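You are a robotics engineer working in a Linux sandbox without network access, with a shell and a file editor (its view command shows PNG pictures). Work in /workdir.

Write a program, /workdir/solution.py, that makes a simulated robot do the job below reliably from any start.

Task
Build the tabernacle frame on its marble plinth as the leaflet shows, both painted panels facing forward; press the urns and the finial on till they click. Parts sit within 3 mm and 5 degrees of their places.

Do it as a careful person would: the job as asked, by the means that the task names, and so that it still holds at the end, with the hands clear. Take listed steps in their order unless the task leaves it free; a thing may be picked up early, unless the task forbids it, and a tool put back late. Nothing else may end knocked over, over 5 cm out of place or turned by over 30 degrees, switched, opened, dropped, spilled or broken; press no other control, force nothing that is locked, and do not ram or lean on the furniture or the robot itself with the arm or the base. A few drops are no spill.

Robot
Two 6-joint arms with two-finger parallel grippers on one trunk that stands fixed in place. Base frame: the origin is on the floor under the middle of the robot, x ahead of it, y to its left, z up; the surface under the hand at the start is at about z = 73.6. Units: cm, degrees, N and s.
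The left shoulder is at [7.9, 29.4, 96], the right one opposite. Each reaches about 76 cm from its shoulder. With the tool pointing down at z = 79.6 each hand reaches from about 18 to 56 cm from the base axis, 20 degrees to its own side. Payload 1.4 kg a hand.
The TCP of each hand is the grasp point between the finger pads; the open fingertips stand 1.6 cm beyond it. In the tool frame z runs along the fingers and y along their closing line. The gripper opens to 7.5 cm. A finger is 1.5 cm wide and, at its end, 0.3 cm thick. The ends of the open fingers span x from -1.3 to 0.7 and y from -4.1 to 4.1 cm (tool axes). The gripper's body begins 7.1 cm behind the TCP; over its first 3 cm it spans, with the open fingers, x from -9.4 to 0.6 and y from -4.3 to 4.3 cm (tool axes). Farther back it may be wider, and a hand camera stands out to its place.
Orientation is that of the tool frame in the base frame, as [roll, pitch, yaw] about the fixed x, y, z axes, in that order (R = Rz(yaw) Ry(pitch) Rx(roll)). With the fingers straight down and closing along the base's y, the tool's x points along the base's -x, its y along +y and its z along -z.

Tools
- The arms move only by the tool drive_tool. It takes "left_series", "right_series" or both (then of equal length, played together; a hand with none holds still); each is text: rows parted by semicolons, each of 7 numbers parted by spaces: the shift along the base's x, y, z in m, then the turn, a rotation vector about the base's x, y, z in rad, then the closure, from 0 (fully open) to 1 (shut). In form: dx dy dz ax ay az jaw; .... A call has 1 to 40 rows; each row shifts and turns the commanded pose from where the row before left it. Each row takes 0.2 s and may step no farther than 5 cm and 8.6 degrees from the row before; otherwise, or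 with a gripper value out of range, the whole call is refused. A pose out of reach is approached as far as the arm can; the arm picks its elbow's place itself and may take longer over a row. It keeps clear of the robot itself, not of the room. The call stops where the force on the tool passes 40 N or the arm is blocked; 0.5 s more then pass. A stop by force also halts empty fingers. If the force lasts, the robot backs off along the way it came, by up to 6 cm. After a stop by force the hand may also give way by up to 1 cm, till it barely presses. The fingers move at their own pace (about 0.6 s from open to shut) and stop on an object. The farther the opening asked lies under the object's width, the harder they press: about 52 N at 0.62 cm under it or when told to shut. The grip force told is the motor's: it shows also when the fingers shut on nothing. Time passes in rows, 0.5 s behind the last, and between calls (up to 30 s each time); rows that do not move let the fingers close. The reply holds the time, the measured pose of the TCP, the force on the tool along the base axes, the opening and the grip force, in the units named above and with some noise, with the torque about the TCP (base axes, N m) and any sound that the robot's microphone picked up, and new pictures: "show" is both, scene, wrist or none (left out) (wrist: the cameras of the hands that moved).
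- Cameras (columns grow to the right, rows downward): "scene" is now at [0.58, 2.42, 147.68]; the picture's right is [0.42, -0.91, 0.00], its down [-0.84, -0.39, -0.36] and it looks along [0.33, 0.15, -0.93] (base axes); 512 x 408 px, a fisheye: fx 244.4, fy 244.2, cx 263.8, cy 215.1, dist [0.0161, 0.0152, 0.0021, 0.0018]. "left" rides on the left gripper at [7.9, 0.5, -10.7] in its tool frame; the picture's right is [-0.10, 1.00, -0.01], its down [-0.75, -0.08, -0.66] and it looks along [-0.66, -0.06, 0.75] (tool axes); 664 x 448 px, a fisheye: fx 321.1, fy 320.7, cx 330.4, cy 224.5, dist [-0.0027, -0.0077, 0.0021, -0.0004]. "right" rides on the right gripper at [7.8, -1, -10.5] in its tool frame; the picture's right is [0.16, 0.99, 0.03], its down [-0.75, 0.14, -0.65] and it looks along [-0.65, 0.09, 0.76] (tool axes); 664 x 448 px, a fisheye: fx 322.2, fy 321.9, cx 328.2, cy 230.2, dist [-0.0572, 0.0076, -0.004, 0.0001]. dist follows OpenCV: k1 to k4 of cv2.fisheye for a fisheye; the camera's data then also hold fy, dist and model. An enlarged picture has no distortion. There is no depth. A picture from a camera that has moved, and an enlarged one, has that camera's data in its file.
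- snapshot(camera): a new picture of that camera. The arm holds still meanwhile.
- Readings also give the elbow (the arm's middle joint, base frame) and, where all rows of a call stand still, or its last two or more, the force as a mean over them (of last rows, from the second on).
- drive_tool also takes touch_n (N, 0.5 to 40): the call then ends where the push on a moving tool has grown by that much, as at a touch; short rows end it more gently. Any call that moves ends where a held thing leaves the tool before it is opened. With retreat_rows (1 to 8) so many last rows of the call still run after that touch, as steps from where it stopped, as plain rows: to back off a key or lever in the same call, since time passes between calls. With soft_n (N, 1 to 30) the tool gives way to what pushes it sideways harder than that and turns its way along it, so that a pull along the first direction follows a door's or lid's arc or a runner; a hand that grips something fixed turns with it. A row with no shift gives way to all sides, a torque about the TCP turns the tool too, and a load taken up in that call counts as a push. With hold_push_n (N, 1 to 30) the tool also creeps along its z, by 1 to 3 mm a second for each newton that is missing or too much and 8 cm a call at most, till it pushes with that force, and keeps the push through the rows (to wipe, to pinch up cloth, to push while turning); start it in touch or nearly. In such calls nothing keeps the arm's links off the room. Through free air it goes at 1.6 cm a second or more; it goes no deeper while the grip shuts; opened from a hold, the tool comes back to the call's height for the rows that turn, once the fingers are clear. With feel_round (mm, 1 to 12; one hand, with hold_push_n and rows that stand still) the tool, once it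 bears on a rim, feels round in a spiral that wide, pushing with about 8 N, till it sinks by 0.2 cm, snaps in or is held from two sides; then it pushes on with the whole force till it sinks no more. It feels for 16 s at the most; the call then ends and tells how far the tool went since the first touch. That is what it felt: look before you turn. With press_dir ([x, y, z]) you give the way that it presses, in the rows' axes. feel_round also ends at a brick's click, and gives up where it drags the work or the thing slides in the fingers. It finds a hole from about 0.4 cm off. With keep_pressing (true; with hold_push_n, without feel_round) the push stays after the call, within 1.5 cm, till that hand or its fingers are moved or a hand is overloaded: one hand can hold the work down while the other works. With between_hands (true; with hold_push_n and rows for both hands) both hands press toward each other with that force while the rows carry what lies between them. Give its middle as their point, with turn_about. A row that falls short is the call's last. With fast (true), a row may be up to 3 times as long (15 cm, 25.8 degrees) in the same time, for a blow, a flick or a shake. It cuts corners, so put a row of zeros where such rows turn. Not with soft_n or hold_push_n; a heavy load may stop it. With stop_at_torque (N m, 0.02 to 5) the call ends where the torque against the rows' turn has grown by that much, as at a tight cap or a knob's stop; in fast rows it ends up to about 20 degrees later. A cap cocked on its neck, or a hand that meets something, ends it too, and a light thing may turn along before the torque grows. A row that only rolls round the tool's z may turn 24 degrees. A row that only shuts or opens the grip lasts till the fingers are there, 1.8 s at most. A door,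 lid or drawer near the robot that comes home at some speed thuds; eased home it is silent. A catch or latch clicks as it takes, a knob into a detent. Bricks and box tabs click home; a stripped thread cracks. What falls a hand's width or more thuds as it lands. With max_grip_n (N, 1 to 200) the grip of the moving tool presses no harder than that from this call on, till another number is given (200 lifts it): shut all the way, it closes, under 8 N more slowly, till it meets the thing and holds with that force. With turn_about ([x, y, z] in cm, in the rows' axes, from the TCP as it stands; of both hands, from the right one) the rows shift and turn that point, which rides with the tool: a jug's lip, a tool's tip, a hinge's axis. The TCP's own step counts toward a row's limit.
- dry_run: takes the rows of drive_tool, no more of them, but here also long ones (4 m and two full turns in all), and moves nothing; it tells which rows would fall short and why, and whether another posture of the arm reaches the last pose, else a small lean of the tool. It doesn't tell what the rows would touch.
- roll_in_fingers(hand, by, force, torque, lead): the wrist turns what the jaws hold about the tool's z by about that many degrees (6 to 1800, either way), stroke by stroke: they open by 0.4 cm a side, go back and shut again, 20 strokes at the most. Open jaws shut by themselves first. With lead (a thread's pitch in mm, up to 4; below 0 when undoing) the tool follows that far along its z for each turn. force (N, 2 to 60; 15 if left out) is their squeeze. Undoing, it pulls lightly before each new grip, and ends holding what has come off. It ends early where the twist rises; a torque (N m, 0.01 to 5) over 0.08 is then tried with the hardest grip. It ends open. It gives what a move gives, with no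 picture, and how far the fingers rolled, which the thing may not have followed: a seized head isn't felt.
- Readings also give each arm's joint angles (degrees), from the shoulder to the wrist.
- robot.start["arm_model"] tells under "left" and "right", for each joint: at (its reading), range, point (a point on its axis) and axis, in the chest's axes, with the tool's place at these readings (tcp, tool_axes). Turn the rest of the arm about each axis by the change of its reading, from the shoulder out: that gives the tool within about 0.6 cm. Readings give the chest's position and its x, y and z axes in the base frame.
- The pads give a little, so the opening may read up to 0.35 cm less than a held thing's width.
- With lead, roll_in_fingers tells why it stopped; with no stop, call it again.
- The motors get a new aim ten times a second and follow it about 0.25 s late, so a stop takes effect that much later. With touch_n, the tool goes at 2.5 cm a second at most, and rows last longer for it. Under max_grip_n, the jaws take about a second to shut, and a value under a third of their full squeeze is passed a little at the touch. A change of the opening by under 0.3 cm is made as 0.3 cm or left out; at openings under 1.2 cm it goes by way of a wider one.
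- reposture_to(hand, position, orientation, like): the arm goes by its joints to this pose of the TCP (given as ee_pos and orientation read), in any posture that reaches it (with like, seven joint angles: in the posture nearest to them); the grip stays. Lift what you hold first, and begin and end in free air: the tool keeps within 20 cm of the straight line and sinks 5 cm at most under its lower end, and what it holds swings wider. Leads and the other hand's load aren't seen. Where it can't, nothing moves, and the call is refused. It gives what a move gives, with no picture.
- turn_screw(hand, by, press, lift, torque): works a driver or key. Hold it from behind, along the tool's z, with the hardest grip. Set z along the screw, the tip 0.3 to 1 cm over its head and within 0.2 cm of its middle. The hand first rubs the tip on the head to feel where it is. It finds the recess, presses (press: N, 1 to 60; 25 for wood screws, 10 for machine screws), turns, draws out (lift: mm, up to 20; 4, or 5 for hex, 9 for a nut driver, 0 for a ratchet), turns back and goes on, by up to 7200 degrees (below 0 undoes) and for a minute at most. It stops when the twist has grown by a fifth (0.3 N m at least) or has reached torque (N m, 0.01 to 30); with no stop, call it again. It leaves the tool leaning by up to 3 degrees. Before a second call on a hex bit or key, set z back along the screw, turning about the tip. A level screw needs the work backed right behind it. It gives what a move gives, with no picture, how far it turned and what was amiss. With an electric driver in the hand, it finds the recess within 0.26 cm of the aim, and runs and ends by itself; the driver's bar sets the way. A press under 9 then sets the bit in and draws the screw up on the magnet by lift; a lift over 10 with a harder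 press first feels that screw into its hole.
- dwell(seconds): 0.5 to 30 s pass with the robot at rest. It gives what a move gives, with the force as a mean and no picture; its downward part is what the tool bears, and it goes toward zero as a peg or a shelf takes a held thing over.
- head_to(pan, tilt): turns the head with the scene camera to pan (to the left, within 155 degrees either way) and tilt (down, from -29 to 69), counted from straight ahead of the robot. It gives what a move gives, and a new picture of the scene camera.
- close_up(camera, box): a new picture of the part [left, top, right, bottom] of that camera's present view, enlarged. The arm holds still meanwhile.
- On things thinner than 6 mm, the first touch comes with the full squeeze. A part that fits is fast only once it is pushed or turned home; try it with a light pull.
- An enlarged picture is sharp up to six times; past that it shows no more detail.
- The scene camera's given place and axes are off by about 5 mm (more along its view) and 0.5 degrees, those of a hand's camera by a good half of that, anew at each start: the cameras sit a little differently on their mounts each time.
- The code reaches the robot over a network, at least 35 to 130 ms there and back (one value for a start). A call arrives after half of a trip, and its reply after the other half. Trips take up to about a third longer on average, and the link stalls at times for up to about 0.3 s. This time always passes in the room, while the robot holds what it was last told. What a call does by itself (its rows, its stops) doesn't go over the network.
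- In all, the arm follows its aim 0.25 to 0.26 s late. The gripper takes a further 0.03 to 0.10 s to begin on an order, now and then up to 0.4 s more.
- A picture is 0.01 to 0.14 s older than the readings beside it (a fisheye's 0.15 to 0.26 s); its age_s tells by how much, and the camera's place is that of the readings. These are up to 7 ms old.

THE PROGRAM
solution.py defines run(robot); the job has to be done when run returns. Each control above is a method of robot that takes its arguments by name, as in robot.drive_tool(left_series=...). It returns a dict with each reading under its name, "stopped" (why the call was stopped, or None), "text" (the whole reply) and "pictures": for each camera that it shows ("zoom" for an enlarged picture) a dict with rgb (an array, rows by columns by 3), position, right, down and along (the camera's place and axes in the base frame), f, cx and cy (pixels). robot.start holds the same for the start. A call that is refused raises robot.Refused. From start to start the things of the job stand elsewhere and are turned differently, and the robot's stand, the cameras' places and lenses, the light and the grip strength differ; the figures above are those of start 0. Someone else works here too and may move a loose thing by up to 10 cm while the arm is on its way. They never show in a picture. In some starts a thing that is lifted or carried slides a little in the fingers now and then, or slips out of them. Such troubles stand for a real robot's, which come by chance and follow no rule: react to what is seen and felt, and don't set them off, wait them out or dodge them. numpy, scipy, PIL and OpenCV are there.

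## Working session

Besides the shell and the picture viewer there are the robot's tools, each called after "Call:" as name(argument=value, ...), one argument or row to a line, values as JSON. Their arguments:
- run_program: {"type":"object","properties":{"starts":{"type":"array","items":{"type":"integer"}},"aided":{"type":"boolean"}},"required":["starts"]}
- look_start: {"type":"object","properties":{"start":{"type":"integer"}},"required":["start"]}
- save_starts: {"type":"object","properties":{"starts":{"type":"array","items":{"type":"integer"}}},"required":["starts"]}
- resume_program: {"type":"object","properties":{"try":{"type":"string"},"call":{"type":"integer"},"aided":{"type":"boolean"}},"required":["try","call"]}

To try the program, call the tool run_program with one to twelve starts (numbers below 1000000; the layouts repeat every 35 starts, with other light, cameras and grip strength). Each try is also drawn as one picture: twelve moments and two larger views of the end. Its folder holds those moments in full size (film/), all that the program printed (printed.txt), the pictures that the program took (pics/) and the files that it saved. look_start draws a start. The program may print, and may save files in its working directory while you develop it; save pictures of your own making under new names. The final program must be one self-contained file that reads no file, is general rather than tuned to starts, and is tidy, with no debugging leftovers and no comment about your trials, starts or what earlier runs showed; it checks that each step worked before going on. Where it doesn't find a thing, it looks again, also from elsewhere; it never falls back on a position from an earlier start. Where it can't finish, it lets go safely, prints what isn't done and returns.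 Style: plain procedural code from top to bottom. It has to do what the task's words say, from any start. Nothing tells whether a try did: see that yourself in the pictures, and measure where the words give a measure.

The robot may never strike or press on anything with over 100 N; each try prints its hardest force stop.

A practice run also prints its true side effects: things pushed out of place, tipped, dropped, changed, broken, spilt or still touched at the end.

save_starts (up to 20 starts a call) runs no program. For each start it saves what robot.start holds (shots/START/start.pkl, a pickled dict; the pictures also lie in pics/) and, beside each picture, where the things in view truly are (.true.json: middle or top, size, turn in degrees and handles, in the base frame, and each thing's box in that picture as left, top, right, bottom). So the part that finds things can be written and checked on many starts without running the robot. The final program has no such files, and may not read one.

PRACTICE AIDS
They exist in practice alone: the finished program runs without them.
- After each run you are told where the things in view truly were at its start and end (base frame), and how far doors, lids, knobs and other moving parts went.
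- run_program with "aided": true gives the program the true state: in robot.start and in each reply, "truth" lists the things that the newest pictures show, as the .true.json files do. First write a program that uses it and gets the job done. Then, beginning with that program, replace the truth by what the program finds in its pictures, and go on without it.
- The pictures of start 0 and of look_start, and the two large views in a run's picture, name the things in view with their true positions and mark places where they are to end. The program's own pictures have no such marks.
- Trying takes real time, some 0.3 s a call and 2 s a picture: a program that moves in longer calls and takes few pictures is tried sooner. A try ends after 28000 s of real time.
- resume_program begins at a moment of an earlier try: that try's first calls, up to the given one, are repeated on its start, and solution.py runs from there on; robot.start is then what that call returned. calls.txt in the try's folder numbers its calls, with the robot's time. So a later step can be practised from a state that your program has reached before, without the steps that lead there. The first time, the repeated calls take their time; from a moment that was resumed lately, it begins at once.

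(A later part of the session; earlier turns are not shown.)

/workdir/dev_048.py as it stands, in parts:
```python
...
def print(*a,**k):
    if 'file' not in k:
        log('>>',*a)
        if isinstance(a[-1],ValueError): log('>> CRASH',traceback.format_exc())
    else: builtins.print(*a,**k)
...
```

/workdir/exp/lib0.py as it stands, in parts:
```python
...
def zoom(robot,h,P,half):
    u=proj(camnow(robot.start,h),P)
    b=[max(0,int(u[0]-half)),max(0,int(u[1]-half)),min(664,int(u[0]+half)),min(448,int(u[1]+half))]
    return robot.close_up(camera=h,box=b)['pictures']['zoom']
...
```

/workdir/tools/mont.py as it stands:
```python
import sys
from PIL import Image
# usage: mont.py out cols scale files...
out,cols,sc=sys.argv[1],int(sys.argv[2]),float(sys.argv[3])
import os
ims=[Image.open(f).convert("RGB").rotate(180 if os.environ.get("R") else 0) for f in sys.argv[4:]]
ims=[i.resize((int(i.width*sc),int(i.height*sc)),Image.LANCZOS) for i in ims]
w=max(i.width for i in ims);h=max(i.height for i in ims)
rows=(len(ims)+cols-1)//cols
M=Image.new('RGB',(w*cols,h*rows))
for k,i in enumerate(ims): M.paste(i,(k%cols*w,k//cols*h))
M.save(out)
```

Call:
run_program(
  starts=[155,160,163,166,167,171,143],
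)

```text
start 155: the program ran to its end; ended at 1343 s after 712 calls; force stops 0; side effects: none; picture: runs/049_start155/film.png
truly, at the start (base frame, cm): marble plinth middle [43.2, 15.2, 76.3], turned -31.0 degrees; blue pedestal middle [39.8, -12.2, 77.1], turned -176.0 degrees; column base middle [60.6, -3.2, 75.9], turned -53.0 degrees; red column middle [56.3, -14.4, 80.3], turned 113.0 degrees; column capital middle [62.2, -31.2, 75.5], turned -178.0 degrees; blue pedestal middle [48.6, 1.9, 77.1], turned -66.0 degrees; column base middle [41.3, -0.7, 75.9], turned -46.0 degrees; red column middle [54.3, -23.1, 80.3], turned 119.0 degrees; column capital middle [34.8, -34.0, 75.5], turned 138.0 degrees; blue apron panel middle [63.3, 9.6, 76.4], turned 90.0 degrees; gilt sill middle [58.6, 34.8, 75.3], turned 108.0 degrees; landscape panel middle [63.0, -22.6, 80.9], turned 156.0 degrees; blue frieze middle [49.2, 34.7, 76.7], turned 100.0 degrees; gilt cornice middle [38.4, 46.9, 75.6], turned -73.0 degrees; gilt pediment middle [70.6, 38.1, 76.9], turned -151.0 degrees; gilt urn middle [35.8, -17.2, 75.9], turned -13.0 degrees
truly, at the end (base frame, cm): marble plinth middle [43.2, 15.2, 76.3], turned -31.0 degrees; column base middle [49.3, 11.4, 81.8], turned -46.0 degrees; red column middle [37.2, 18.8, 87.7], turned 148.0 degrees; column base middle [37.1, 18.8, 81.8], turned -178.0 degrees; red column middle [49.3, 11.4, 87.7], turned 139.0 degrees; gilt sill middle [43.2, 15.1, 80.0], turned 148.0 degrees; landscape panel middle [43.2, 15.0, 86.1], turned -31.0 degrees; blue frieze middle [43.2, 15.1, 94.3], turned -32.0 degrees; gilt cornice middle [43.3, 15.0, 95.3], turned 148.0 degrees; gilt pediment middle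 [43.3, 15.0, 97.5], turned 148.0 degrees; gilt urn middle [36.5, 19.2, 97.1], turned 88.0 degrees; gilt urn middle [49.9, 10.9, 97.1], turned -137.0 degrees; red finial middle [43.3, 15.0, 100.2], turned -77.0 degrees

start 160: the program ran to its end; ended at 1501 s after 737 calls; force stops 0; side effects: none; picture: runs/049_start160/film.png
truly, at the start (base frame, cm): marble plinth middle [45.4, 15.0, 75.6], turned -2.0 degrees; blue pedestal middle [55.6, -33.3, 76.5], turned 71.0 degrees; column base middle [32.5, 1.7, 75.0], turned -11.0 degrees; red column middle [52.3, -13.5, 79.6], turned -124.0 degrees; column capital middle [69.2, -20.0, 74.9], turned -54.0 degrees; blue pedestal middle [44.5, -33.0, 76.5], turned 21.0 degrees; column base middle [32.7, -35.0, 75.3], turned 15.0 degrees; red column middle [52.1, -19.7, 79.6], turned 139.0 degrees; column capital middle [37.4, -11.7, 74.9], turned 93.0 degrees; blue apron panel middle [61.7, 10.4, 75.8], turned 87.0 degrees; gilt sill middle [36.9, 41.1, 74.7], turned -104.0 degrees; landscape panel middle [61.8, -20.2, 80.2], turned -144.0 degrees; blue frieze middle [50.8, 36.4, 76.0], turned 81.0 degrees; gilt cornice middle [59.8, 42.7, 75.0], turned -89.0 degrees; gilt pediment middle [71.1, 37.0, 76.2], turned -6.0 degrees; gilt urn middle [28.4, -21.4, 74.4], turned 158.0 degrees
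truly, at the end (base frame, cm): marble plinth middle [45.4, 15.0, 75.6], turned -2.0 degrees; red column middle [38.5, 15.3, 86.9], turned 126.0 degrees; gilt sill middle [45.5, 14.9, 79.4], turned 177.0 degrees; landscape panel middle [45.5, 14.9, 85.3], turned -3.0 degrees; gilt cornice middle [45.5, 14.9, 94.4], turned 177.0 degrees; gilt pediment middle [45.5, 14.9, 96.6], turned -3.0 degrees; gilt urn middle [53.3, 14.6, 96.1], turned 131.0 degrees; gilt urn middle [37.8, 15.3, 96.1], turned -153.0 degrees; red finial middle [45.5, 14.9, 99.3], turned -138.0 degrees

start 163: the program ran to its end; ended at 1685 s after 831 calls; force stops 0; side effects: none; picture: runs/049_start163/film.png
truly, at the start (base frame, cm): marble plinth middle [54.4, 8.0, 76.2], turned -89.0 degrees; blue pedestal middle [50.8, -39.3, 77.1], turned 105.0 degrees; column base middle [43.6, -39.8, 75.9], turned 180.0 degrees; red column middle [58.5, -18.7, 80.3], turned -100.0 degrees; column capital middle [70.2, -34.9, 75.5], turned -133.0 degrees; blue pedestal middle [79.0, -25.8, 77.1], turned -2.0 degrees; column base middle [46.1, -1.2, 75.9], turned 169.0 degrees; red column middle [59.7, -26.0, 80.3], turned -95.0 degrees; column capital middle [39.6, 1.6, 75.5], turned 146.0 degrees; blue apron panel middle [66.0, 8.6, 76.4], turned 95.0 degrees; gilt sill middle [57.4, 34.9, 75.3], turned 80.0 degrees; landscape panel middle [69.4, -22.5, 80.9], turned -49.0 degrees; blue frieze middle [47.5, 33.2, 76.6], turned -106.0 degrees; gilt cornice middle [39.5, 34.1, 75.6], turned 85.0 degrees; gilt pediment middle [43.4, 13.4, 76.8], turned 153.0 degrees; gilt urn middle [66.2, -1.9, 75.8], turned -139.0 degrees
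truly, at the end (base frame, cm): marble plinth middle [54.4, 8.0, 76.2], turned -89.0 degrees; blue pedestal middle [54.3, 15.1, 79.0], turned -179.0 degrees; column base middle [54.6, 0.8, 81.8], turned -133.0 degrees; red column middle [54.6, 0.8, 87.6], turned -77.0 degrees; column capital middle [54.6, 0.8, 91.6], turned -93.0 degrees; blue pedestal middle [54.5, 0.8, 79.0], turned 1.0 degrees; column base middle [54.3, 15.0, 81.8], turned -174.0 degrees; red column middle [54.4, 15.1, 87.6], turned -56.0 degrees; column capital middle [54.4, 15.1, 91.6], turned -179.0 degrees; gilt sill middle [54.4, 7.9, 80.0], turned -89.0 degrees; landscape panel middle [54.5, 7.9, 86.0], turned -89.0 degrees; blue frieze middle [54.5, 7.9, 94.3], turned 91.0 degrees; gilt cornice middle [54.5, 7.9, 95.3], turned 91.0 degrees; gilt pediment middle [54.5, 7.9, 97.5], turned 91.0 degrees; gilt urn middle [54.6, 0.0, 97.1], turned -104.0 degrees; gilt urn middle [54.3, 15.8, 97.1], turned 92.0 degrees

start 166: the program ran to its end; ended at 1428 s after 685 calls; force stops 0; side effects: none; picture: runs/049_start166/film.png
truly, at the start (base frame, cm): marble plinth middle [46.1, 19.2, 76.8], turned -83.0 degrees; blue pedestal middle [38.9, 6.8, 77.6], turned -46.0 degrees; column base middle [26.5, -22.1, 76.4], turned -160.0 degrees; red column middle [47.5, -4.3, 80.8], turned 104.0 degrees; column capital middle [36.6, 18.4, 76.0], turned 173.0 degrees; blue pedestal middle [42.6, 3.0, 77.6], turned 46.0 degrees; red column middle [46.6, -10.5, 80.8], turned 39.0 degrees; column capital middle [41.1, -22.0, 76.0], turned 167.0 degrees; blue apron panel middle [57.8, 19.2, 76.9], turned 85.0 degrees; gilt sill middle [55.3, 45.7, 75.8], turned -96.0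 degrees; landscape panel middle [55.5, -11.9, 81.4], turned 85.0 degrees; blue frieze middle [44.4, 46.1, 77.2], turned 82.0 degrees; gilt cornice middle [38.4, 51.9, 76.1], turned 87.0 degrees; gilt pediment middle [61.8, 47.8, 77.4], turned -110.0 degrees; gilt urn middle [51.5, -9.6, 76.4], turned 137.0 degrees; gilt urn middle [50.4, 6.1, 76.4], turned 103.0 degrees
truly, at the end (base frame, cm): marble plinth middle [46.1, 19.2, 76.8], turned -83.0 degrees; column base middle [45.3, 26.2, 82.3], turned -133.0 degrees; red column middle [45.4, 26.2, 88.1], turned 137.0 degrees; column base middle [46.9, 12.1, 82.3], turned 20.0 degrees; red column middle [47.0, 12.1, 88.1], turned 55.0 degrees; gilt sill middle [46.1, 19.2, 80.5], turned 96.0 degrees; landscape panel middle [46.1, 19.2, 86.5], turned -84.0 degrees; blue frieze middle [46.2, 19.1, 94.7], turned -84.0 degrees; gilt cornice middle [46.1, 19.2, 95.7], turned -84.0 degrees; gilt pediment middle [46.2, 19.2, 97.9], turned 96.0 degrees; gilt urn middle [45.3, 26.9, 97.5], turned 172.0 degrees; gilt urn middle [47.0, 11.3, 97.5], turned -110.0 degrees; red finial middle [46.2, 19.2, 100.6], turned 170.0 degrees

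start 167: the program ran to its end; ended at 1457 s after 719 calls; force stops 0; side effects: none; picture: runs/049_start167/film.png
truly, at the start (base frame, cm): marble plinth middle [46.9, 13.5, 76.5], turned -71.0 degrees; blue pedestal middle [34.5, 4.3, 77.3], turned 2.0 degrees; column base middle [30.0, 3.4, 75.7], turned -58.0 degrees; red column middle [54.2, -10.2, 80.5], turned 149.0 degrees; column capital middle [38.4, 27.6, 75.7], turned -35.0 degrees; column base middle [31.7, -21.7, 75.8], turned -175.0 degrees; red column middle [52.4, -16.7, 80.5], turned 172.0 degrees; column capital middle [57.1, -29.6, 75.7], turned 152.0 degrees; blue apron panel middle [58.9, 15.0, 76.6], turned 93.0 degrees; gilt sill middle [30.7, 38.3, 75.5], turned 91.0 degrees; landscape panel middle [61.2, -16.1, 81.1], turned -86.0 degrees; blue frieze middle [41.9, 41.1, 76.9], turned 92.0 degrees; gilt cornice middle [51.0, 39.0, 75.8], turned -95.0 degrees; gilt pediment middle [61.6, 49.0, 77.1], turned 92.0 degrees; gilt urn middle [38.4, -25.1, 76.0], turned -19.0 degrees; red finial middle [34.5, -12.5, 75.9], turned -126.0 degrees
truly, at the end (base frame, cm): marble plinth middle [46.9, 13.5, 76.5], turned -71.0 degrees; column base middle [44.6, 20.2, 82.0], turned -157.0 degrees; red column middle [44.6, 20.1, 87.8], turned 177.0 degrees; red column middle [49.2, 6.8, 87.8], turned -96.0 degrees; gilt sill middle [46.9, 13.5, 80.2], turned -71.0 degrees; landscape panel middle [46.9, 13.6, 86.2], turned -71.0 degrees; blue frieze middle [46.9, 13.4, 94.4], turned -71.0 degrees; gilt cornice middle [46.9, 13.4, 95.4], turned 109.0 degrees; gilt pediment middle [46.8, 13.3, 97.6], turned 109.0 degrees; gilt urn middle [44.3, 20.8, 97.2], turned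 -161.0 degrees; gilt urn middle [49.5, 6.0, 97.2], turned 95.0 degrees; red finial middle [46.9, 13.3, 100.3], turned -132.0 degrees

start 171: the program ran to its end; ended at 1609 s after 780 calls; force stops 0; side effects: none; picture: runs/049_start171/film.png
truly, at the start (base frame, cm): marble plinth middle [47.2, 3.5, 76.3], turned -103.0 degrees; blue pedestal middle [34.9, -7.5, 77.2], turned -112.0 degrees; column base middle [63.1, -31.8, 76.0], turned 99.0 degrees; red column middle [49.6, -21.3, 80.5], turned -151.0 degrees; column capital middle [41.1, -13.8, 75.5], turned -5.0 degrees; blue pedestal middle [35.9, -35.2, 77.2], turned 70.0 degrees; column base middle [31.1, 6.6, 76.0], turned 172.0 degrees; red column middle [48.0, -28.7, 80.5], turned 76.0 degrees; column capital middle [49.1, -10.7, 75.5], turned -80.0 degrees; blue apron panel middle [59.4, 4.0, 76.5], turned 87.0 degrees; gilt sill middle [35.7, 38.0, 75.3], turned -81.0 degrees; landscape panel middle [58.2, -28.5, 81.2], turned 87.0 degrees; blue frieze middle [45.4, 33.6, 76.8], turned 92.0 degrees; gilt cornice middle [54.6, 32.8, 75.6], turned 74.0 degrees; gilt pediment middle [68.0, 29.9, 77.0], turned 20.0 degrees; gilt urn middle [24.6, -10.3, 75.0], turned 121.0 degrees
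truly, at the end (base frame, cm): marble plinth middle [47.2, 3.5, 76.3], turned -103.0 degrees; blue pedestal middle [48.9, 10.6, 79.2], turned 77.0 degrees; column base middle [45.5, -3.7, 82.1], turned 125.0 degrees; red column middle [45.6, -3.7, 88.1], turned -132.0 degrees; column capital middle [48.9, 10.6, 92.2], turned -12.0 degrees; column base middle [48.9, 10.6, 82.1], turned 141.0 degrees; red column middle [48.9, 10.6, 88.1], turned 132.0 degrees; gilt sill middle [47.3, 3.5, 80.2], turned 77.0 degrees; landscape panel middle [47.3, 3.5, 86.5], turned -103.0 degrees; blue frieze middle [47.2, 3.5, 95.0], turned 77.0 degrees; gilt cornice middle [47.2, 3.5, 96.0], turned -103.0 degrees; gilt pediment middle [47.2, 3.4, 98.4], turned 77.0 degrees; gilt urn middle [49.1, 11.4, 97.9], turned -72.0 degrees; gilt urn middle [45.4, -4.5, 97.9], turned -119.0 degrees; red finial middle [47.2, 3.4, 101.2], turned 112.0 degrees

start 143: the program ran to its end; ended at 1468 s after 772 calls; force stops 0; side effects: none; picture: runs/049_start143/film.png
truly, at the start (base frame, cm): marble plinth middle [48.9, -3.2, 76.4], turned 67.0 degrees; blue pedestal middle [34.5, -9.4, 77.3], turned 120.0 degrees; column base middle [60.6, -15.7, 76.1], turned -152.0 degrees; red column middle [53.9, -25.8, 80.5], turned 53.0 degrees; column capital middle [51.2, -19.7, 75.7], turned 94.0 degrees; blue pedestal middle [34.2, -21.1, 77.3], turned -168.0 degrees; column base middle [38.7, -21.7, 76.1], turned -82.0 degrees; red column middle [57.6, -30.9, 80.5], turned 50.0 degrees; column capital middle [36.6, -35.0, 75.7], turned 173.0 degrees; blue apron panel middle [61.4, 0.9, 76.6], turned 93.0 degrees; gilt sill middle [36.9, 34.2, 75.5], turned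 98.0 degrees; landscape panel middle [63.0, -29.7, 81.2], turned 136.0 degrees; blue frieze middle [44.6, 28.3, 76.9], turned 105.0 degrees; gilt cornice middle [51.6, 28.4, 75.7], turned -72.0 degrees; gilt pediment middle [63.6, 27.4, 77.0], turned 67.0 degrees; gilt urn middle [36.1, -1.9, 76.0], turned -79.0 degrees
truly, at the end (base frame, cm): marble plinth middle [48.9, -3.2, 76.4], turned 67.0 degrees; blue pedestal middle [51.8, 3.5, 79.2], turned 157.0 degrees; column base middle [46.0, -9.7, 82.0], turned -131.0 degrees; red column middle [51.8, 3.5, 88.0], turned 109.0 degrees; column capital middle [51.8, 3.5, 91.9], turned 155.0 degrees; blue pedestal middle [46.0, -9.8, 79.2], turned -113.0 degrees; column base middle [51.8, 3.5, 82.0], turned -97.0 degrees; red column middle [46.0, -9.7, 88.0], turned 81.0 degrees; gilt sill middle [48.9, -3.1, 80.3], turned -113.0 degrees; landscape panel middle [48.9, -3.2, 86.4], turned -114.0 degrees; blue frieze middle [48.9, -3.0, 94.7], turned -114.0 degrees; gilt cornice middle [49.0, -3.0, 95.7], turned 66.0 degrees; gilt pediment middle [48.9, -3.0, 97.9], turned 66.0 degrees; gilt urn middle [45.7, -10.3, 97.5], turned -99.0 degrees; gilt urn middle [52.1, 4.3, 97.5], turned 52.0 degrees; red finial middle [48.9, -3.0, 100.7], turned -115.0 degrees
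```

```bash
cd /workdir; python tools/sum.py 049 | cut -c1-520; cat runs/049_start163/printed.txt | tail
```

```text
049_start143: {12 miss } +apron/l apron/r pedes/r~*~~ pedes/r(171 m0.96 s0.4) +sill/l sill/r base/r base/r colum/r colum/r lands/r capit/r capit/r +friez/l friez/r +corni/l corni/r pedim/lp
   [574 Setback: the left arm was stopped in row 5 (left hand): the held thing left the tool; the commanded pose is] {589 miss } pedim/lp finia/r~ <665 snap> P9 urn/r <706 snap> P15 urn/r <757 snap> P15 {772 miss }
   [772 The frame is built.] 
  END 772 1548s open []
049_start155: {12 miss } +apron/l
   [61 Setback: the left arm was stopped in row 4 (left hand): the held thing left the tool; the commanded pose is](66 m0.84 s0.5)(70 m0.90 s0.4) {87 miss } apron/l pedes/l pedes/l~ sill/l base/l base/r colum/r colum/r +lands/r lands/l~ capit/r capit/r friez/l corni/l~*~* pedim/l +finia/r
   [545 Setback: the right arm was stopped in row 3 (right hand): the held thing left the tool; the commanded pose ] {560 miss } +finia/r(572 m0.99 s0.4) finia/r <617 snap> P18 urn/l <659 snap> P9 urn/r <697 snap> P9 {712 miss }
   [712 The frame is built.] 
  END 712 1494s open []
049_start160: {12 miss capital} {52 miss capital} {54 miss } +apron/l apron/l pedes/r pedes/rp~*~*~*~~ sill/l base/r~*~*~* base/l colum/r colum/l +lands/r lands/l capit/l +capit/r capit/l friez/l corni/lp pedim/l(561 m0.93 s0.3) +finia/r finia/r <640 snap> P15 urn/l <679 snap> P12 urn/r <722 snap> P18 {737 miss }
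   [737 The frame is built.] 
  END 737 1612s open []
049_start163: {12 miss pedestal} {49 miss pedestal} {51 miss } +urn/r +apron/l(96 m0.98 s0.7) apron/l pedes/rp {139 miss } pedes/rp~~ +lands/r pedes/rp
   [203 Setback: the right arm cannot reach that far] {213 miss } pedes/rp
   [217 Setback: the right arm cannot reach that far] {227 miss } +colum/r +capit/r pedes/rp(287 m0.95 s0.5) sill/l base/l~* base/r colum/l colum/r +lands/r lands/l capit/l capit/l +friez/l friez/l corni/lp pedim/lp finia/r~ <719 snap> P15 urn/l <760 snap> P9 urn/r*** <816 snap> P9 {831 miss }
   [831 The frame is built.] 
  END 831 1759s open []
049_start166: {12 miss base} {49 miss base} {51 miss } apron/l pedes/l pedes/l~ sill/l base/l +lands/r base/r colum/l colum/l lands/l capit/l capit/l friez/l corni/l pedim/l** finia/l*** <566 snap> P12 urn/r~*~**~ <627 snap> P18 urn/r <670 snap> P15 {685 miss }
   [685 The frame is built.] 
  END 685 1687s open []
049_start167: {12 miss urn} {49 miss urn} {51 miss } +lands/l
   [60 Setback: the left arm cannot reach that far] {70 miss } +apron/l apron/l pedes/l pedes/rp sill/l base/l +lands/l base/l~ colum/l colum/r lands/l* capit/l~* capit/r* friez/l corni/l pedim/lp(550 m0.97 s0.3) finia/r <603 snap> P9 urn/r~ <644 snap> P12 +urn/r urn/l <704 snap> P9 {719 miss }
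   [719 The frame is built.] 
  END 719 1555s open []
049_start171: {12 miss base} {52 miss base} {54 miss } +apron/r apron/l pedes/l pedes/r sill/l base/l +lands/r base/r colum/r~ colum/r lands/r* capit/l capit/r +friez/l friez/r +corni/l corni/r pedim/lp finia/l(621 m0.85 s0.4)*~~***~~ <675 snap> P12 urn/l <724 snap> P18 urn/r <765 snap> P9 {780 miss }
   [780 The frame is built.] 
  END 780 1804s open []
```

```bash
cd /workdir; ls; ls v | head -50; ls runs | head -20; ls runs/001* runs/002* runs/001*/pics runs/002*/pics | head -60; python - <<'E'
import json,glob
f=sorted(glob.glob('shots/16/pics/*scene*.true.json'))[0]
d=json.load(open(f))
print(type(d))
print(json.dumps(d)[:2500])
E
```

```text
dev_048.py
exp
good_034.py
good_048.py
pics
runs
shots
solution.py
src
src_bak025
start0
tools
v
a.png
b.png
ba.pkl
col.pkl
err0.pkl
handfits.pkl
lay.png
mats.pkl
scales.npy
steps.png
worlds.pkl
002_start1
004_start0
005_start0
006_start0
007_start0
008_start0
009_start0
010_start1
010_start12
010_start20
010_start21
010_start23
010_start27
010_start28
010_start34
011_start1
012_start1
013_start1
014_start29
015_start29
runs/002_start1:
pics

runs/002_start1/pics:
000_left.json
000_left.png
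000_right.json
000_right.png
000_scene.json
000_scene.png
<class 'dict'>
{"time_s": 0.0, "things": [{"name": "marble plinth", "centre": [38.6, 3.8, 76.8], "size": [21.9, 7.5, 3.2], "yaw": 83.0, "tilt": 0, "foot_top_z": [75.2, 78.4], "box": [258, 195, 330, 250]}, {"name": "blue pedestal", "centre": [44.3, -31.3, 77.7], "size": [3.8, 3.8, 5.0], "yaw": 46.0, "tilt": 0, "foot_top_z": [75.2, 80.2], "box": [396, 232, 415, 251]}, {"name": "column base", "centre": [24.8, 5.9, 76.4], "size": [3.2, 3.0, 2.5], "yaw": 76.0, "tilt": 0, "foot_top_z": [75.2, 77.7], "box": [269, 255, 280, 266]}, {"name": "red column", "centre": [47.9, -16.1, 81.0], "size": [2.1, 2.1, 11.6], "yaw": -128.0, "tilt": 0, "foot_top_z": [75.2, 86.8]}, {"name": "column capital", "centre": [48.3, -10.3, 76.0], "size": [3.0, 3.0, 1.6], "yaw": 153.0, "tilt": 0, "foot_top_z": [75.2, 76.8]}, {"name": "blue pedestal", "centre": [33.0, -41.2, 77.7], "size": [3.8, 3.8, 5.0], "yaw": 177.0, "tilt": 0, "foot_top_z": [75.2, 80.2], "box": [418, 274, 437, 294]}, {"name": "column base", "centre": [28.3, -29.5, 76.4], "size": [3.2, 3.0, 2.5], "yaw": 172.0, "tilt": 0, "foot_top_z": [75.2, 77.7], "box": [385, 282, 397, 294]}, {"name": "red column", "centre": [48.3, -26.5, 81.0], "size": [2.1, 2.1, 11.6], "yaw": 119.0, "tilt": 0, "foot_top_z": [75.2, 86.8], "box": [395, 210, 409, 228]}, {"name": "column capital", "centre": [30.5, -4.9, 76.0], "size": [3.0, 3.0, 1.6], "yaw": -81.0, "tilt": 0, "foot_top_z": [75.2, 76.8], "box": [311, 248, 323, 261]}, {"name": "blue apron panel", "centre": [52.4, 10.3, 76.9], "size": [10.8, 0.8, 3.5], "yaw": 124.0, "tilt": 0, "foot_top_z": [75.2, 78.7], "box": [274, 171, 307, 185]}, {"name": "gilt sill", "centre": [27.6, 32.4, 75.8], "size": [20.5, 5.2, 1.2], "yaw": 93.0, "tilt": 0, "foot_top_z": [75.2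, 76.4], "box": [164, 203, 230, 239]}, {"name": "landscape panel", "centre": [55.0, -21.9, 81.7], "size": [10.6, 1.0, 13.0], "yaw": 145.0, "tilt": 0, "foot_top_z": [75.2, 88.2]}, {"name": "blue frieze", "centre": [34.3, 38.0, 77.2], "size": [18.9, 3.8, 4.1], "yaw": 105.0, "tilt": 0, "foot_top_z": [75.2, 79.3], "box": [164, 188, 220, 206]}, {"name": "gilt cornice", "centre": [42.2, 38.3, 76.1], "size": [21.3, 5.6, 1.8], "yaw": 102.0, "tilt": 0, "foot_top_z": [75.2, 77.0], "box": [169, 167, 234, 191]}, {"name": "gilt pediment", "centre": [49.1, 37.9, 77.4], "size": [12.7, 2.4, 4.5], "yaw": -91.0, "tilt": 0, "foot_top_z": [75.2, 79.7], "box": [194, 155, 229, 173]}, {"name": "gilt urn", "centre": [32.1, -19.6, 76.4], "size": [2.4, 2.4, 3.5], "yaw": -129.0, "tilt"ls: cannot access 'runs/001*': No such file or directory
ls: cannot access 'runs/001*/pics': No such file or directory
```

View /workdir/v/steps.png

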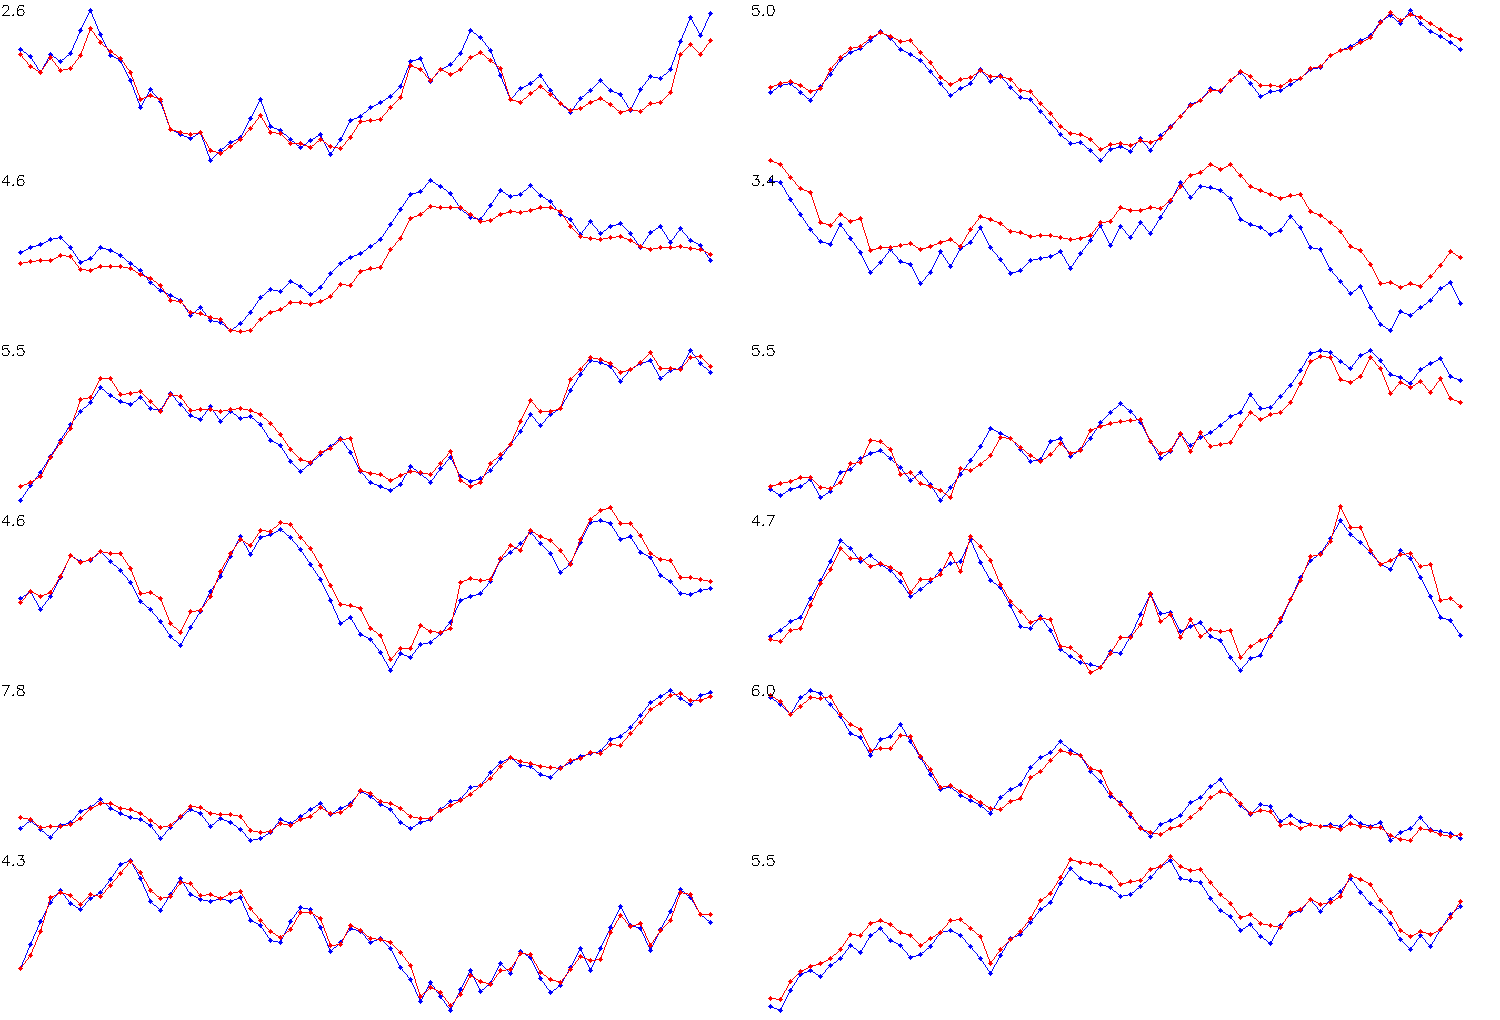

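View /workdir/runs/048_start116/film.png

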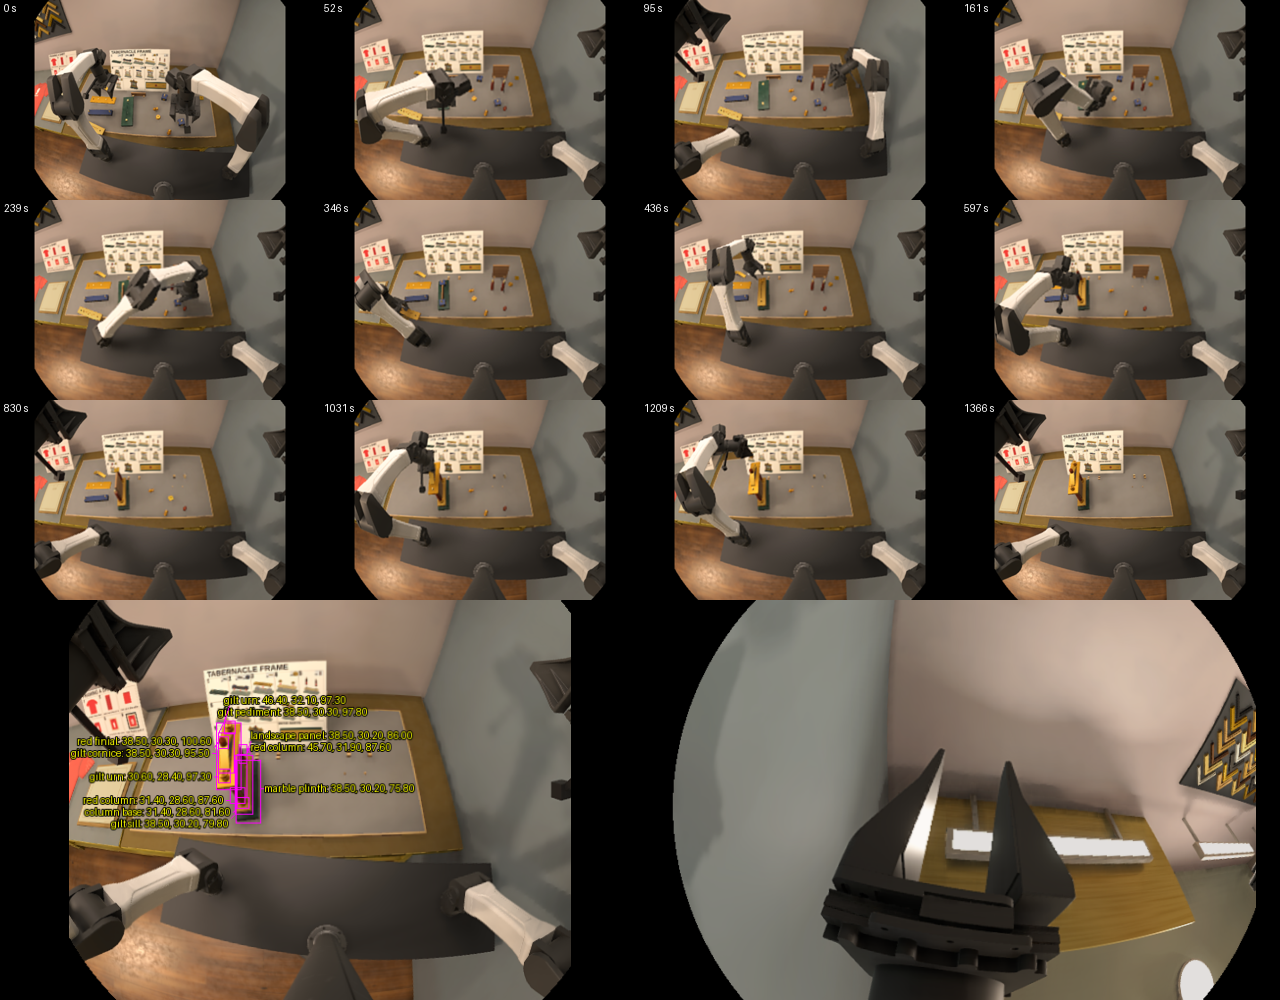

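```bash
cd /workdir && ls runs/004_start0 runs/004_start0/pics runs/005_start0/pics pics | head -70; cat src/82_stock.py
```

```text
pics:

runs/004_start0:
calls.txt
film
film.png
pics
printed.txt
solution.py

runs/004_start0/pics:
000_left.json
000_left.png
000_right.json
000_right.png
000_scene.json
000_scene.png
002_scene.json
002_scene.png
003_zoom.json
003_zoom.png
004_zoom.json
004_zoom.png
005_zoom.json
005_zoom.png
006_zoom.json
006_zoom.png
007_zoom.json
007_zoom.png

runs/005_start0/pics:
000_left.json
000_left.png
000_right.json
000_right.png
000_scene.json
000_scene.png
002_scene.json
002_scene.png
003_zoom.json
003_zoom.png
004_zoom.json
004_zoom.png
005_zoom.json
005_zoom.png
006_zoom.json
006_zoom.png
007_zoom.json
007_zoom.png
008_zoom.json
008_zoom.png
009_zoom.json
009_zoom.png
010_zoom.json
010_zoom.png
011_zoom.json
011_zoom.png
012_zoom.json
012_zoom.png
013_zoom.json
013_zoom.png
014_zoom.json
014_zoom.png
015_zoom.json
015_zoom.png
016_zoom.json
016_zoom.png
017_zoom.json
017_zoom.png
018_zoom.json

# ---------------------------------------------------------------- keeping track of the parts

CLOSE_FIT = (0.3, 0.2, 0.15, 0.1, 0.06, 0.04)
ROUGH_LEVEL = 74.5


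def frame_parts(world):
    return [part for part in world['parts'] if 'seat' in part]


def the_plinth(world):
    """The plinth, with its front taken to be the long side that is nearer to the robot."""
    for plinth in loose_parts(world, 'plinth'):
        plinth['seat'] = ('plinth', 0, 0, 0)
        if plinth['pose'][:3, 1] @ world['rearward'] < 0:
            plinth['pose'] = plinth['pose'] @ turn(180 * Z)
        world['rearward'] = plinth['pose'][:3, 1]
    return next(part for part in world['parts'] if part['kind'] == 'plinth')


def seat_pose(world, seat):
    return the_plinth(world)['pose'] @ shift(world['scale'] * (seat[1] * X + seat[2] * Z))


def see_frame(world, view, things, spreads=CLOSE_FIT[2:]):
    """Refit what is built so far as one; tells whether the view bears it out."""
    frame = frame_parts(world)
    free = freedom(frame, middle_of(the_plinth(world)), [spreads[0], spreads[0], 0.001], [0.01, 0.01, 4 * spreads[0]])
    fit([view], frame, things, [free], spreads)
    matched, shown = agreement([view], frame, things)
    return matched > 0.5 or shown < 100


def still_there(world, view, part):
    """Refit a loose part, widely only where that fits clearly better; tells whether the view bears it out."""
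    before, tried = part['pose'], []
    for doubt, handicap in ((0.2, 0), (1, 0.1)):
        part['pose'] = before
        fit([view], [part], blockers(world), [resting_freedom(world, part, doubt)], CLOSE_FIT)
        matched, shown = agreement([view], [part], blockers(world))
        tried.append((matched - handicap, shown, part['pose']))
    matched, shown, part['pose'] = best(tried)
    if likeness(world, [view], part, without(blockers(world), part)) > 0.4 or (matched > 0.75 and shown > 15):
        return True
    part['pose'] = before
    return False


def forget(world, part):
    world['parts'], world['ghosts'] = without(world['parts'], part), world['ghosts'] + [part]


def forget_gone(world, view, parts):
    """Forget those of the parts that a view shows not to be there, but keep clear of their places for a while."""
    for part in sorted(parts, key=lambda part: length(middle_of(part) - eye_of(view))):
        matched, shown = agreement([view], [part], blockers(world))
        if shown > 25 and matched < 0.55 and not still_there(world, view, part):
            forget(world, part)


def follow_mat(world, view):
    """Should the mat have slid, move all that is on it along."""
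    mat, things = world['mat'], blockers(world)
    trial = dict(mat)
    fit([view], [trial], without(things, mat), [freedom([trial], mat['pose'][:3, 3], [3, 3, 0.001], [0.001, 0.001, 4])],
        np.geomspace(2.5, 0.05, 14))
    if agreement([view], [trial], without(things, mat))[0] > agreement([view], [mat], without(things, mat))[0] + 0.1:
        move_along(world['parts'] + [mat, world['racks'], world['easel']], trial['pose'] @ inverse(mat['pose']))


def take_stock(world):
    """With the arms out of the way, forget the parts that are not where they were, and find them anew."""
    for arm in world['arms']:
        park(world, arm)
    view = survey(world, world['mat']['pose'][2, 3])
    follow_mat(world, view)
    frame = sorted(frame_parts(world), key=lambda part: part['seat'][2])
    if frame and not see_frame(world, view, blockers(world), CLOSE_FIT):
        for reach, yaws in ((12, range(-90, 90, 4)), (2, range(-4, 5))):
            slide_into_line(view, frame, without(blockers(world), *frame), reach, yaws)
        see_frame(world, view, blockers(world), CLOSE_FIT)
    forget_gone(world, view, world['parts'])
    world['parts'], world['ghosts'] = loose_parts(world) if 'plinth' in missing_kinds(world) else world['parts'], []
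    find_parts(world, view)
    search(world, view)


def search(world, view):
    """Look with the hands for missing parts, first where the scene camera cannot see."""
    spots = moved(world['mat']['pose'], world['scale'] * np.mgrid[-52:53:2, -26:17:2, 1:2].reshape(3, -1).T)
    spots = spots[gaps(table(spots, 0), world['parts'] + world['fixtures'], 2) > 1]
    wanted = np.ones(len(spots))
    wanted[visible(view, spots, blockers(world))] = 0.02
    for _ in range(6):
        if not missing_kinds(world):
            break
        together = cdist(spots, spots) < 7
        group = np.flatnonzero(together[(together @ wanted).argmax()])
        group = group[wanted[group] > wanted[group].max() / 2]

        def slant(joints, eyes):
            return angle(eyes - spots[group].mean(0), Z) / 20 + world['chance'].uniform(0, 1, len(eyes))

        options = [(*viewpoint(world, arm, spots[group], (24, 32), slant, 3), arm) for arm in world['arms']]
        _, joints, arm = min(options, key=lambda option: option[0])
        wanted[group] *= 0.5
        if joints is not None:
            park(world, other_arm(world, arm))
            travel(world, arm, joints)
            view = look(world, arm)
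            find_parts(world, view)
            wanted[visible(view, spots, blockers(world))] *= 0.3


def painted_side(world, view, panel):
    """Above 0 where a view bears out which side of a panel is painted, below 0 where it shows the reverse."""
    paint_maps(world, view)
    votes = 0
    for sense in (1, -1):
        trial = dict(panel, pose=panel['pose'] @ turn(90 * (1 - sense) * Z))
        points, paints = seen_skin(view, trial, blockers(world))
        yellowness = sample(view['tones'], project(view, points[paints != GOLD]))[:, 2] - view['camera']['grey'][1]
        votes += sense * np.clip((0.12 - yellowness) / 0.2, -1, 1).sum()
    return votes


def check_face(world, panel):
    """Look at a panel's face to be sure which side is painted."""
    spot = moved(panel['pose'], 0.85 * panel['shape']['size'][2] * Z)
    points = spot + np.outer((-3, 0, 3), panel['pose'][:3, 0])

    def slant(joints, eyes):
        return world['chance'].uniform(0, 1, len(eyes)) + 8 * (1 - np.abs(unit(eyes - spot) @ panel['pose'][:3, 1]))

    options = [(*viewpoint(world, arm, points, (22, 30), slant, 3, [panel]), arm) for arm in world['arms']]
    _, joints, arm = min(options, key=lambda option: option[0])
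    if joints is not None:
        park(world, other_arm(world, arm))
        travel(world, arm, joints)
        view = look(world, arm)
        votes = painted_side(world, view, panel)
        panel['pose'] = panel['pose'] @ turn(180 * (votes < 0) * Z)
        panel['faced'] = abs(votes) > 15 and still_there(world, view, panel)
    if not panel.get('faced'):
        raise Setback('the painted side of the %s is not clear' % panel['kind'])


def get_bearings(world, pan):
    """With the arms raised, find the mat and the parts, and learn the arms' errors."""
    robot = world['robot']
    picture = robot.head_to(pan=pan, tilt=62)['pictures']['scene']
    world['parts'], world['scene'] = [], {'pose': camera_pose(picture), 'grey': np.zeros(2, np.float32)}
    world['overview'] = make_view(picture, world['scene'])
    view = survey(world, ROUGH_LEVEL)
    if not find_mat(world, view, ROUGH_LEVEL):
        raise Setback('the mat is not in sight')
    find_parts(world, view)
    for arm in world['arms']:
        arm['sightings'] = []
        locate_hand(world, arm, robot.start['pictures'][arm['name']])
        try:
            learn_arm(world, arm)
        finally:
            park(world, arm)
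    learn_scale(world)
    eye = world['arms'][0]['mount'][:3, 3]
    world['grips'] = {kind: grips(kind, world['shapes'][kind], world['scale'], eye) for kind in PINCHES}
```

```bash
cd /workdir && python - <<'E'
from PIL import Image
import glob
for f in sorted(glob.glob('runs/004_start0/pics/*zoom.png')): print(f, Image.open(f).size)
E
python tools/mont.py v/a.png 3 0.8 runs/004_start0/pics/00[3-7]_zoom.png
```

```text
runs/004_start0/pics/003_zoom.png (512, 512)
runs/004_start0/pics/004_zoom.png (512, 512)
runs/004_start0/pics/005_zoom.png (512, 512)
runs/004_start0/pics/006_zoom.png (512, 512)
runs/004_start0/pics/007_zoom.png (512, 512)
```

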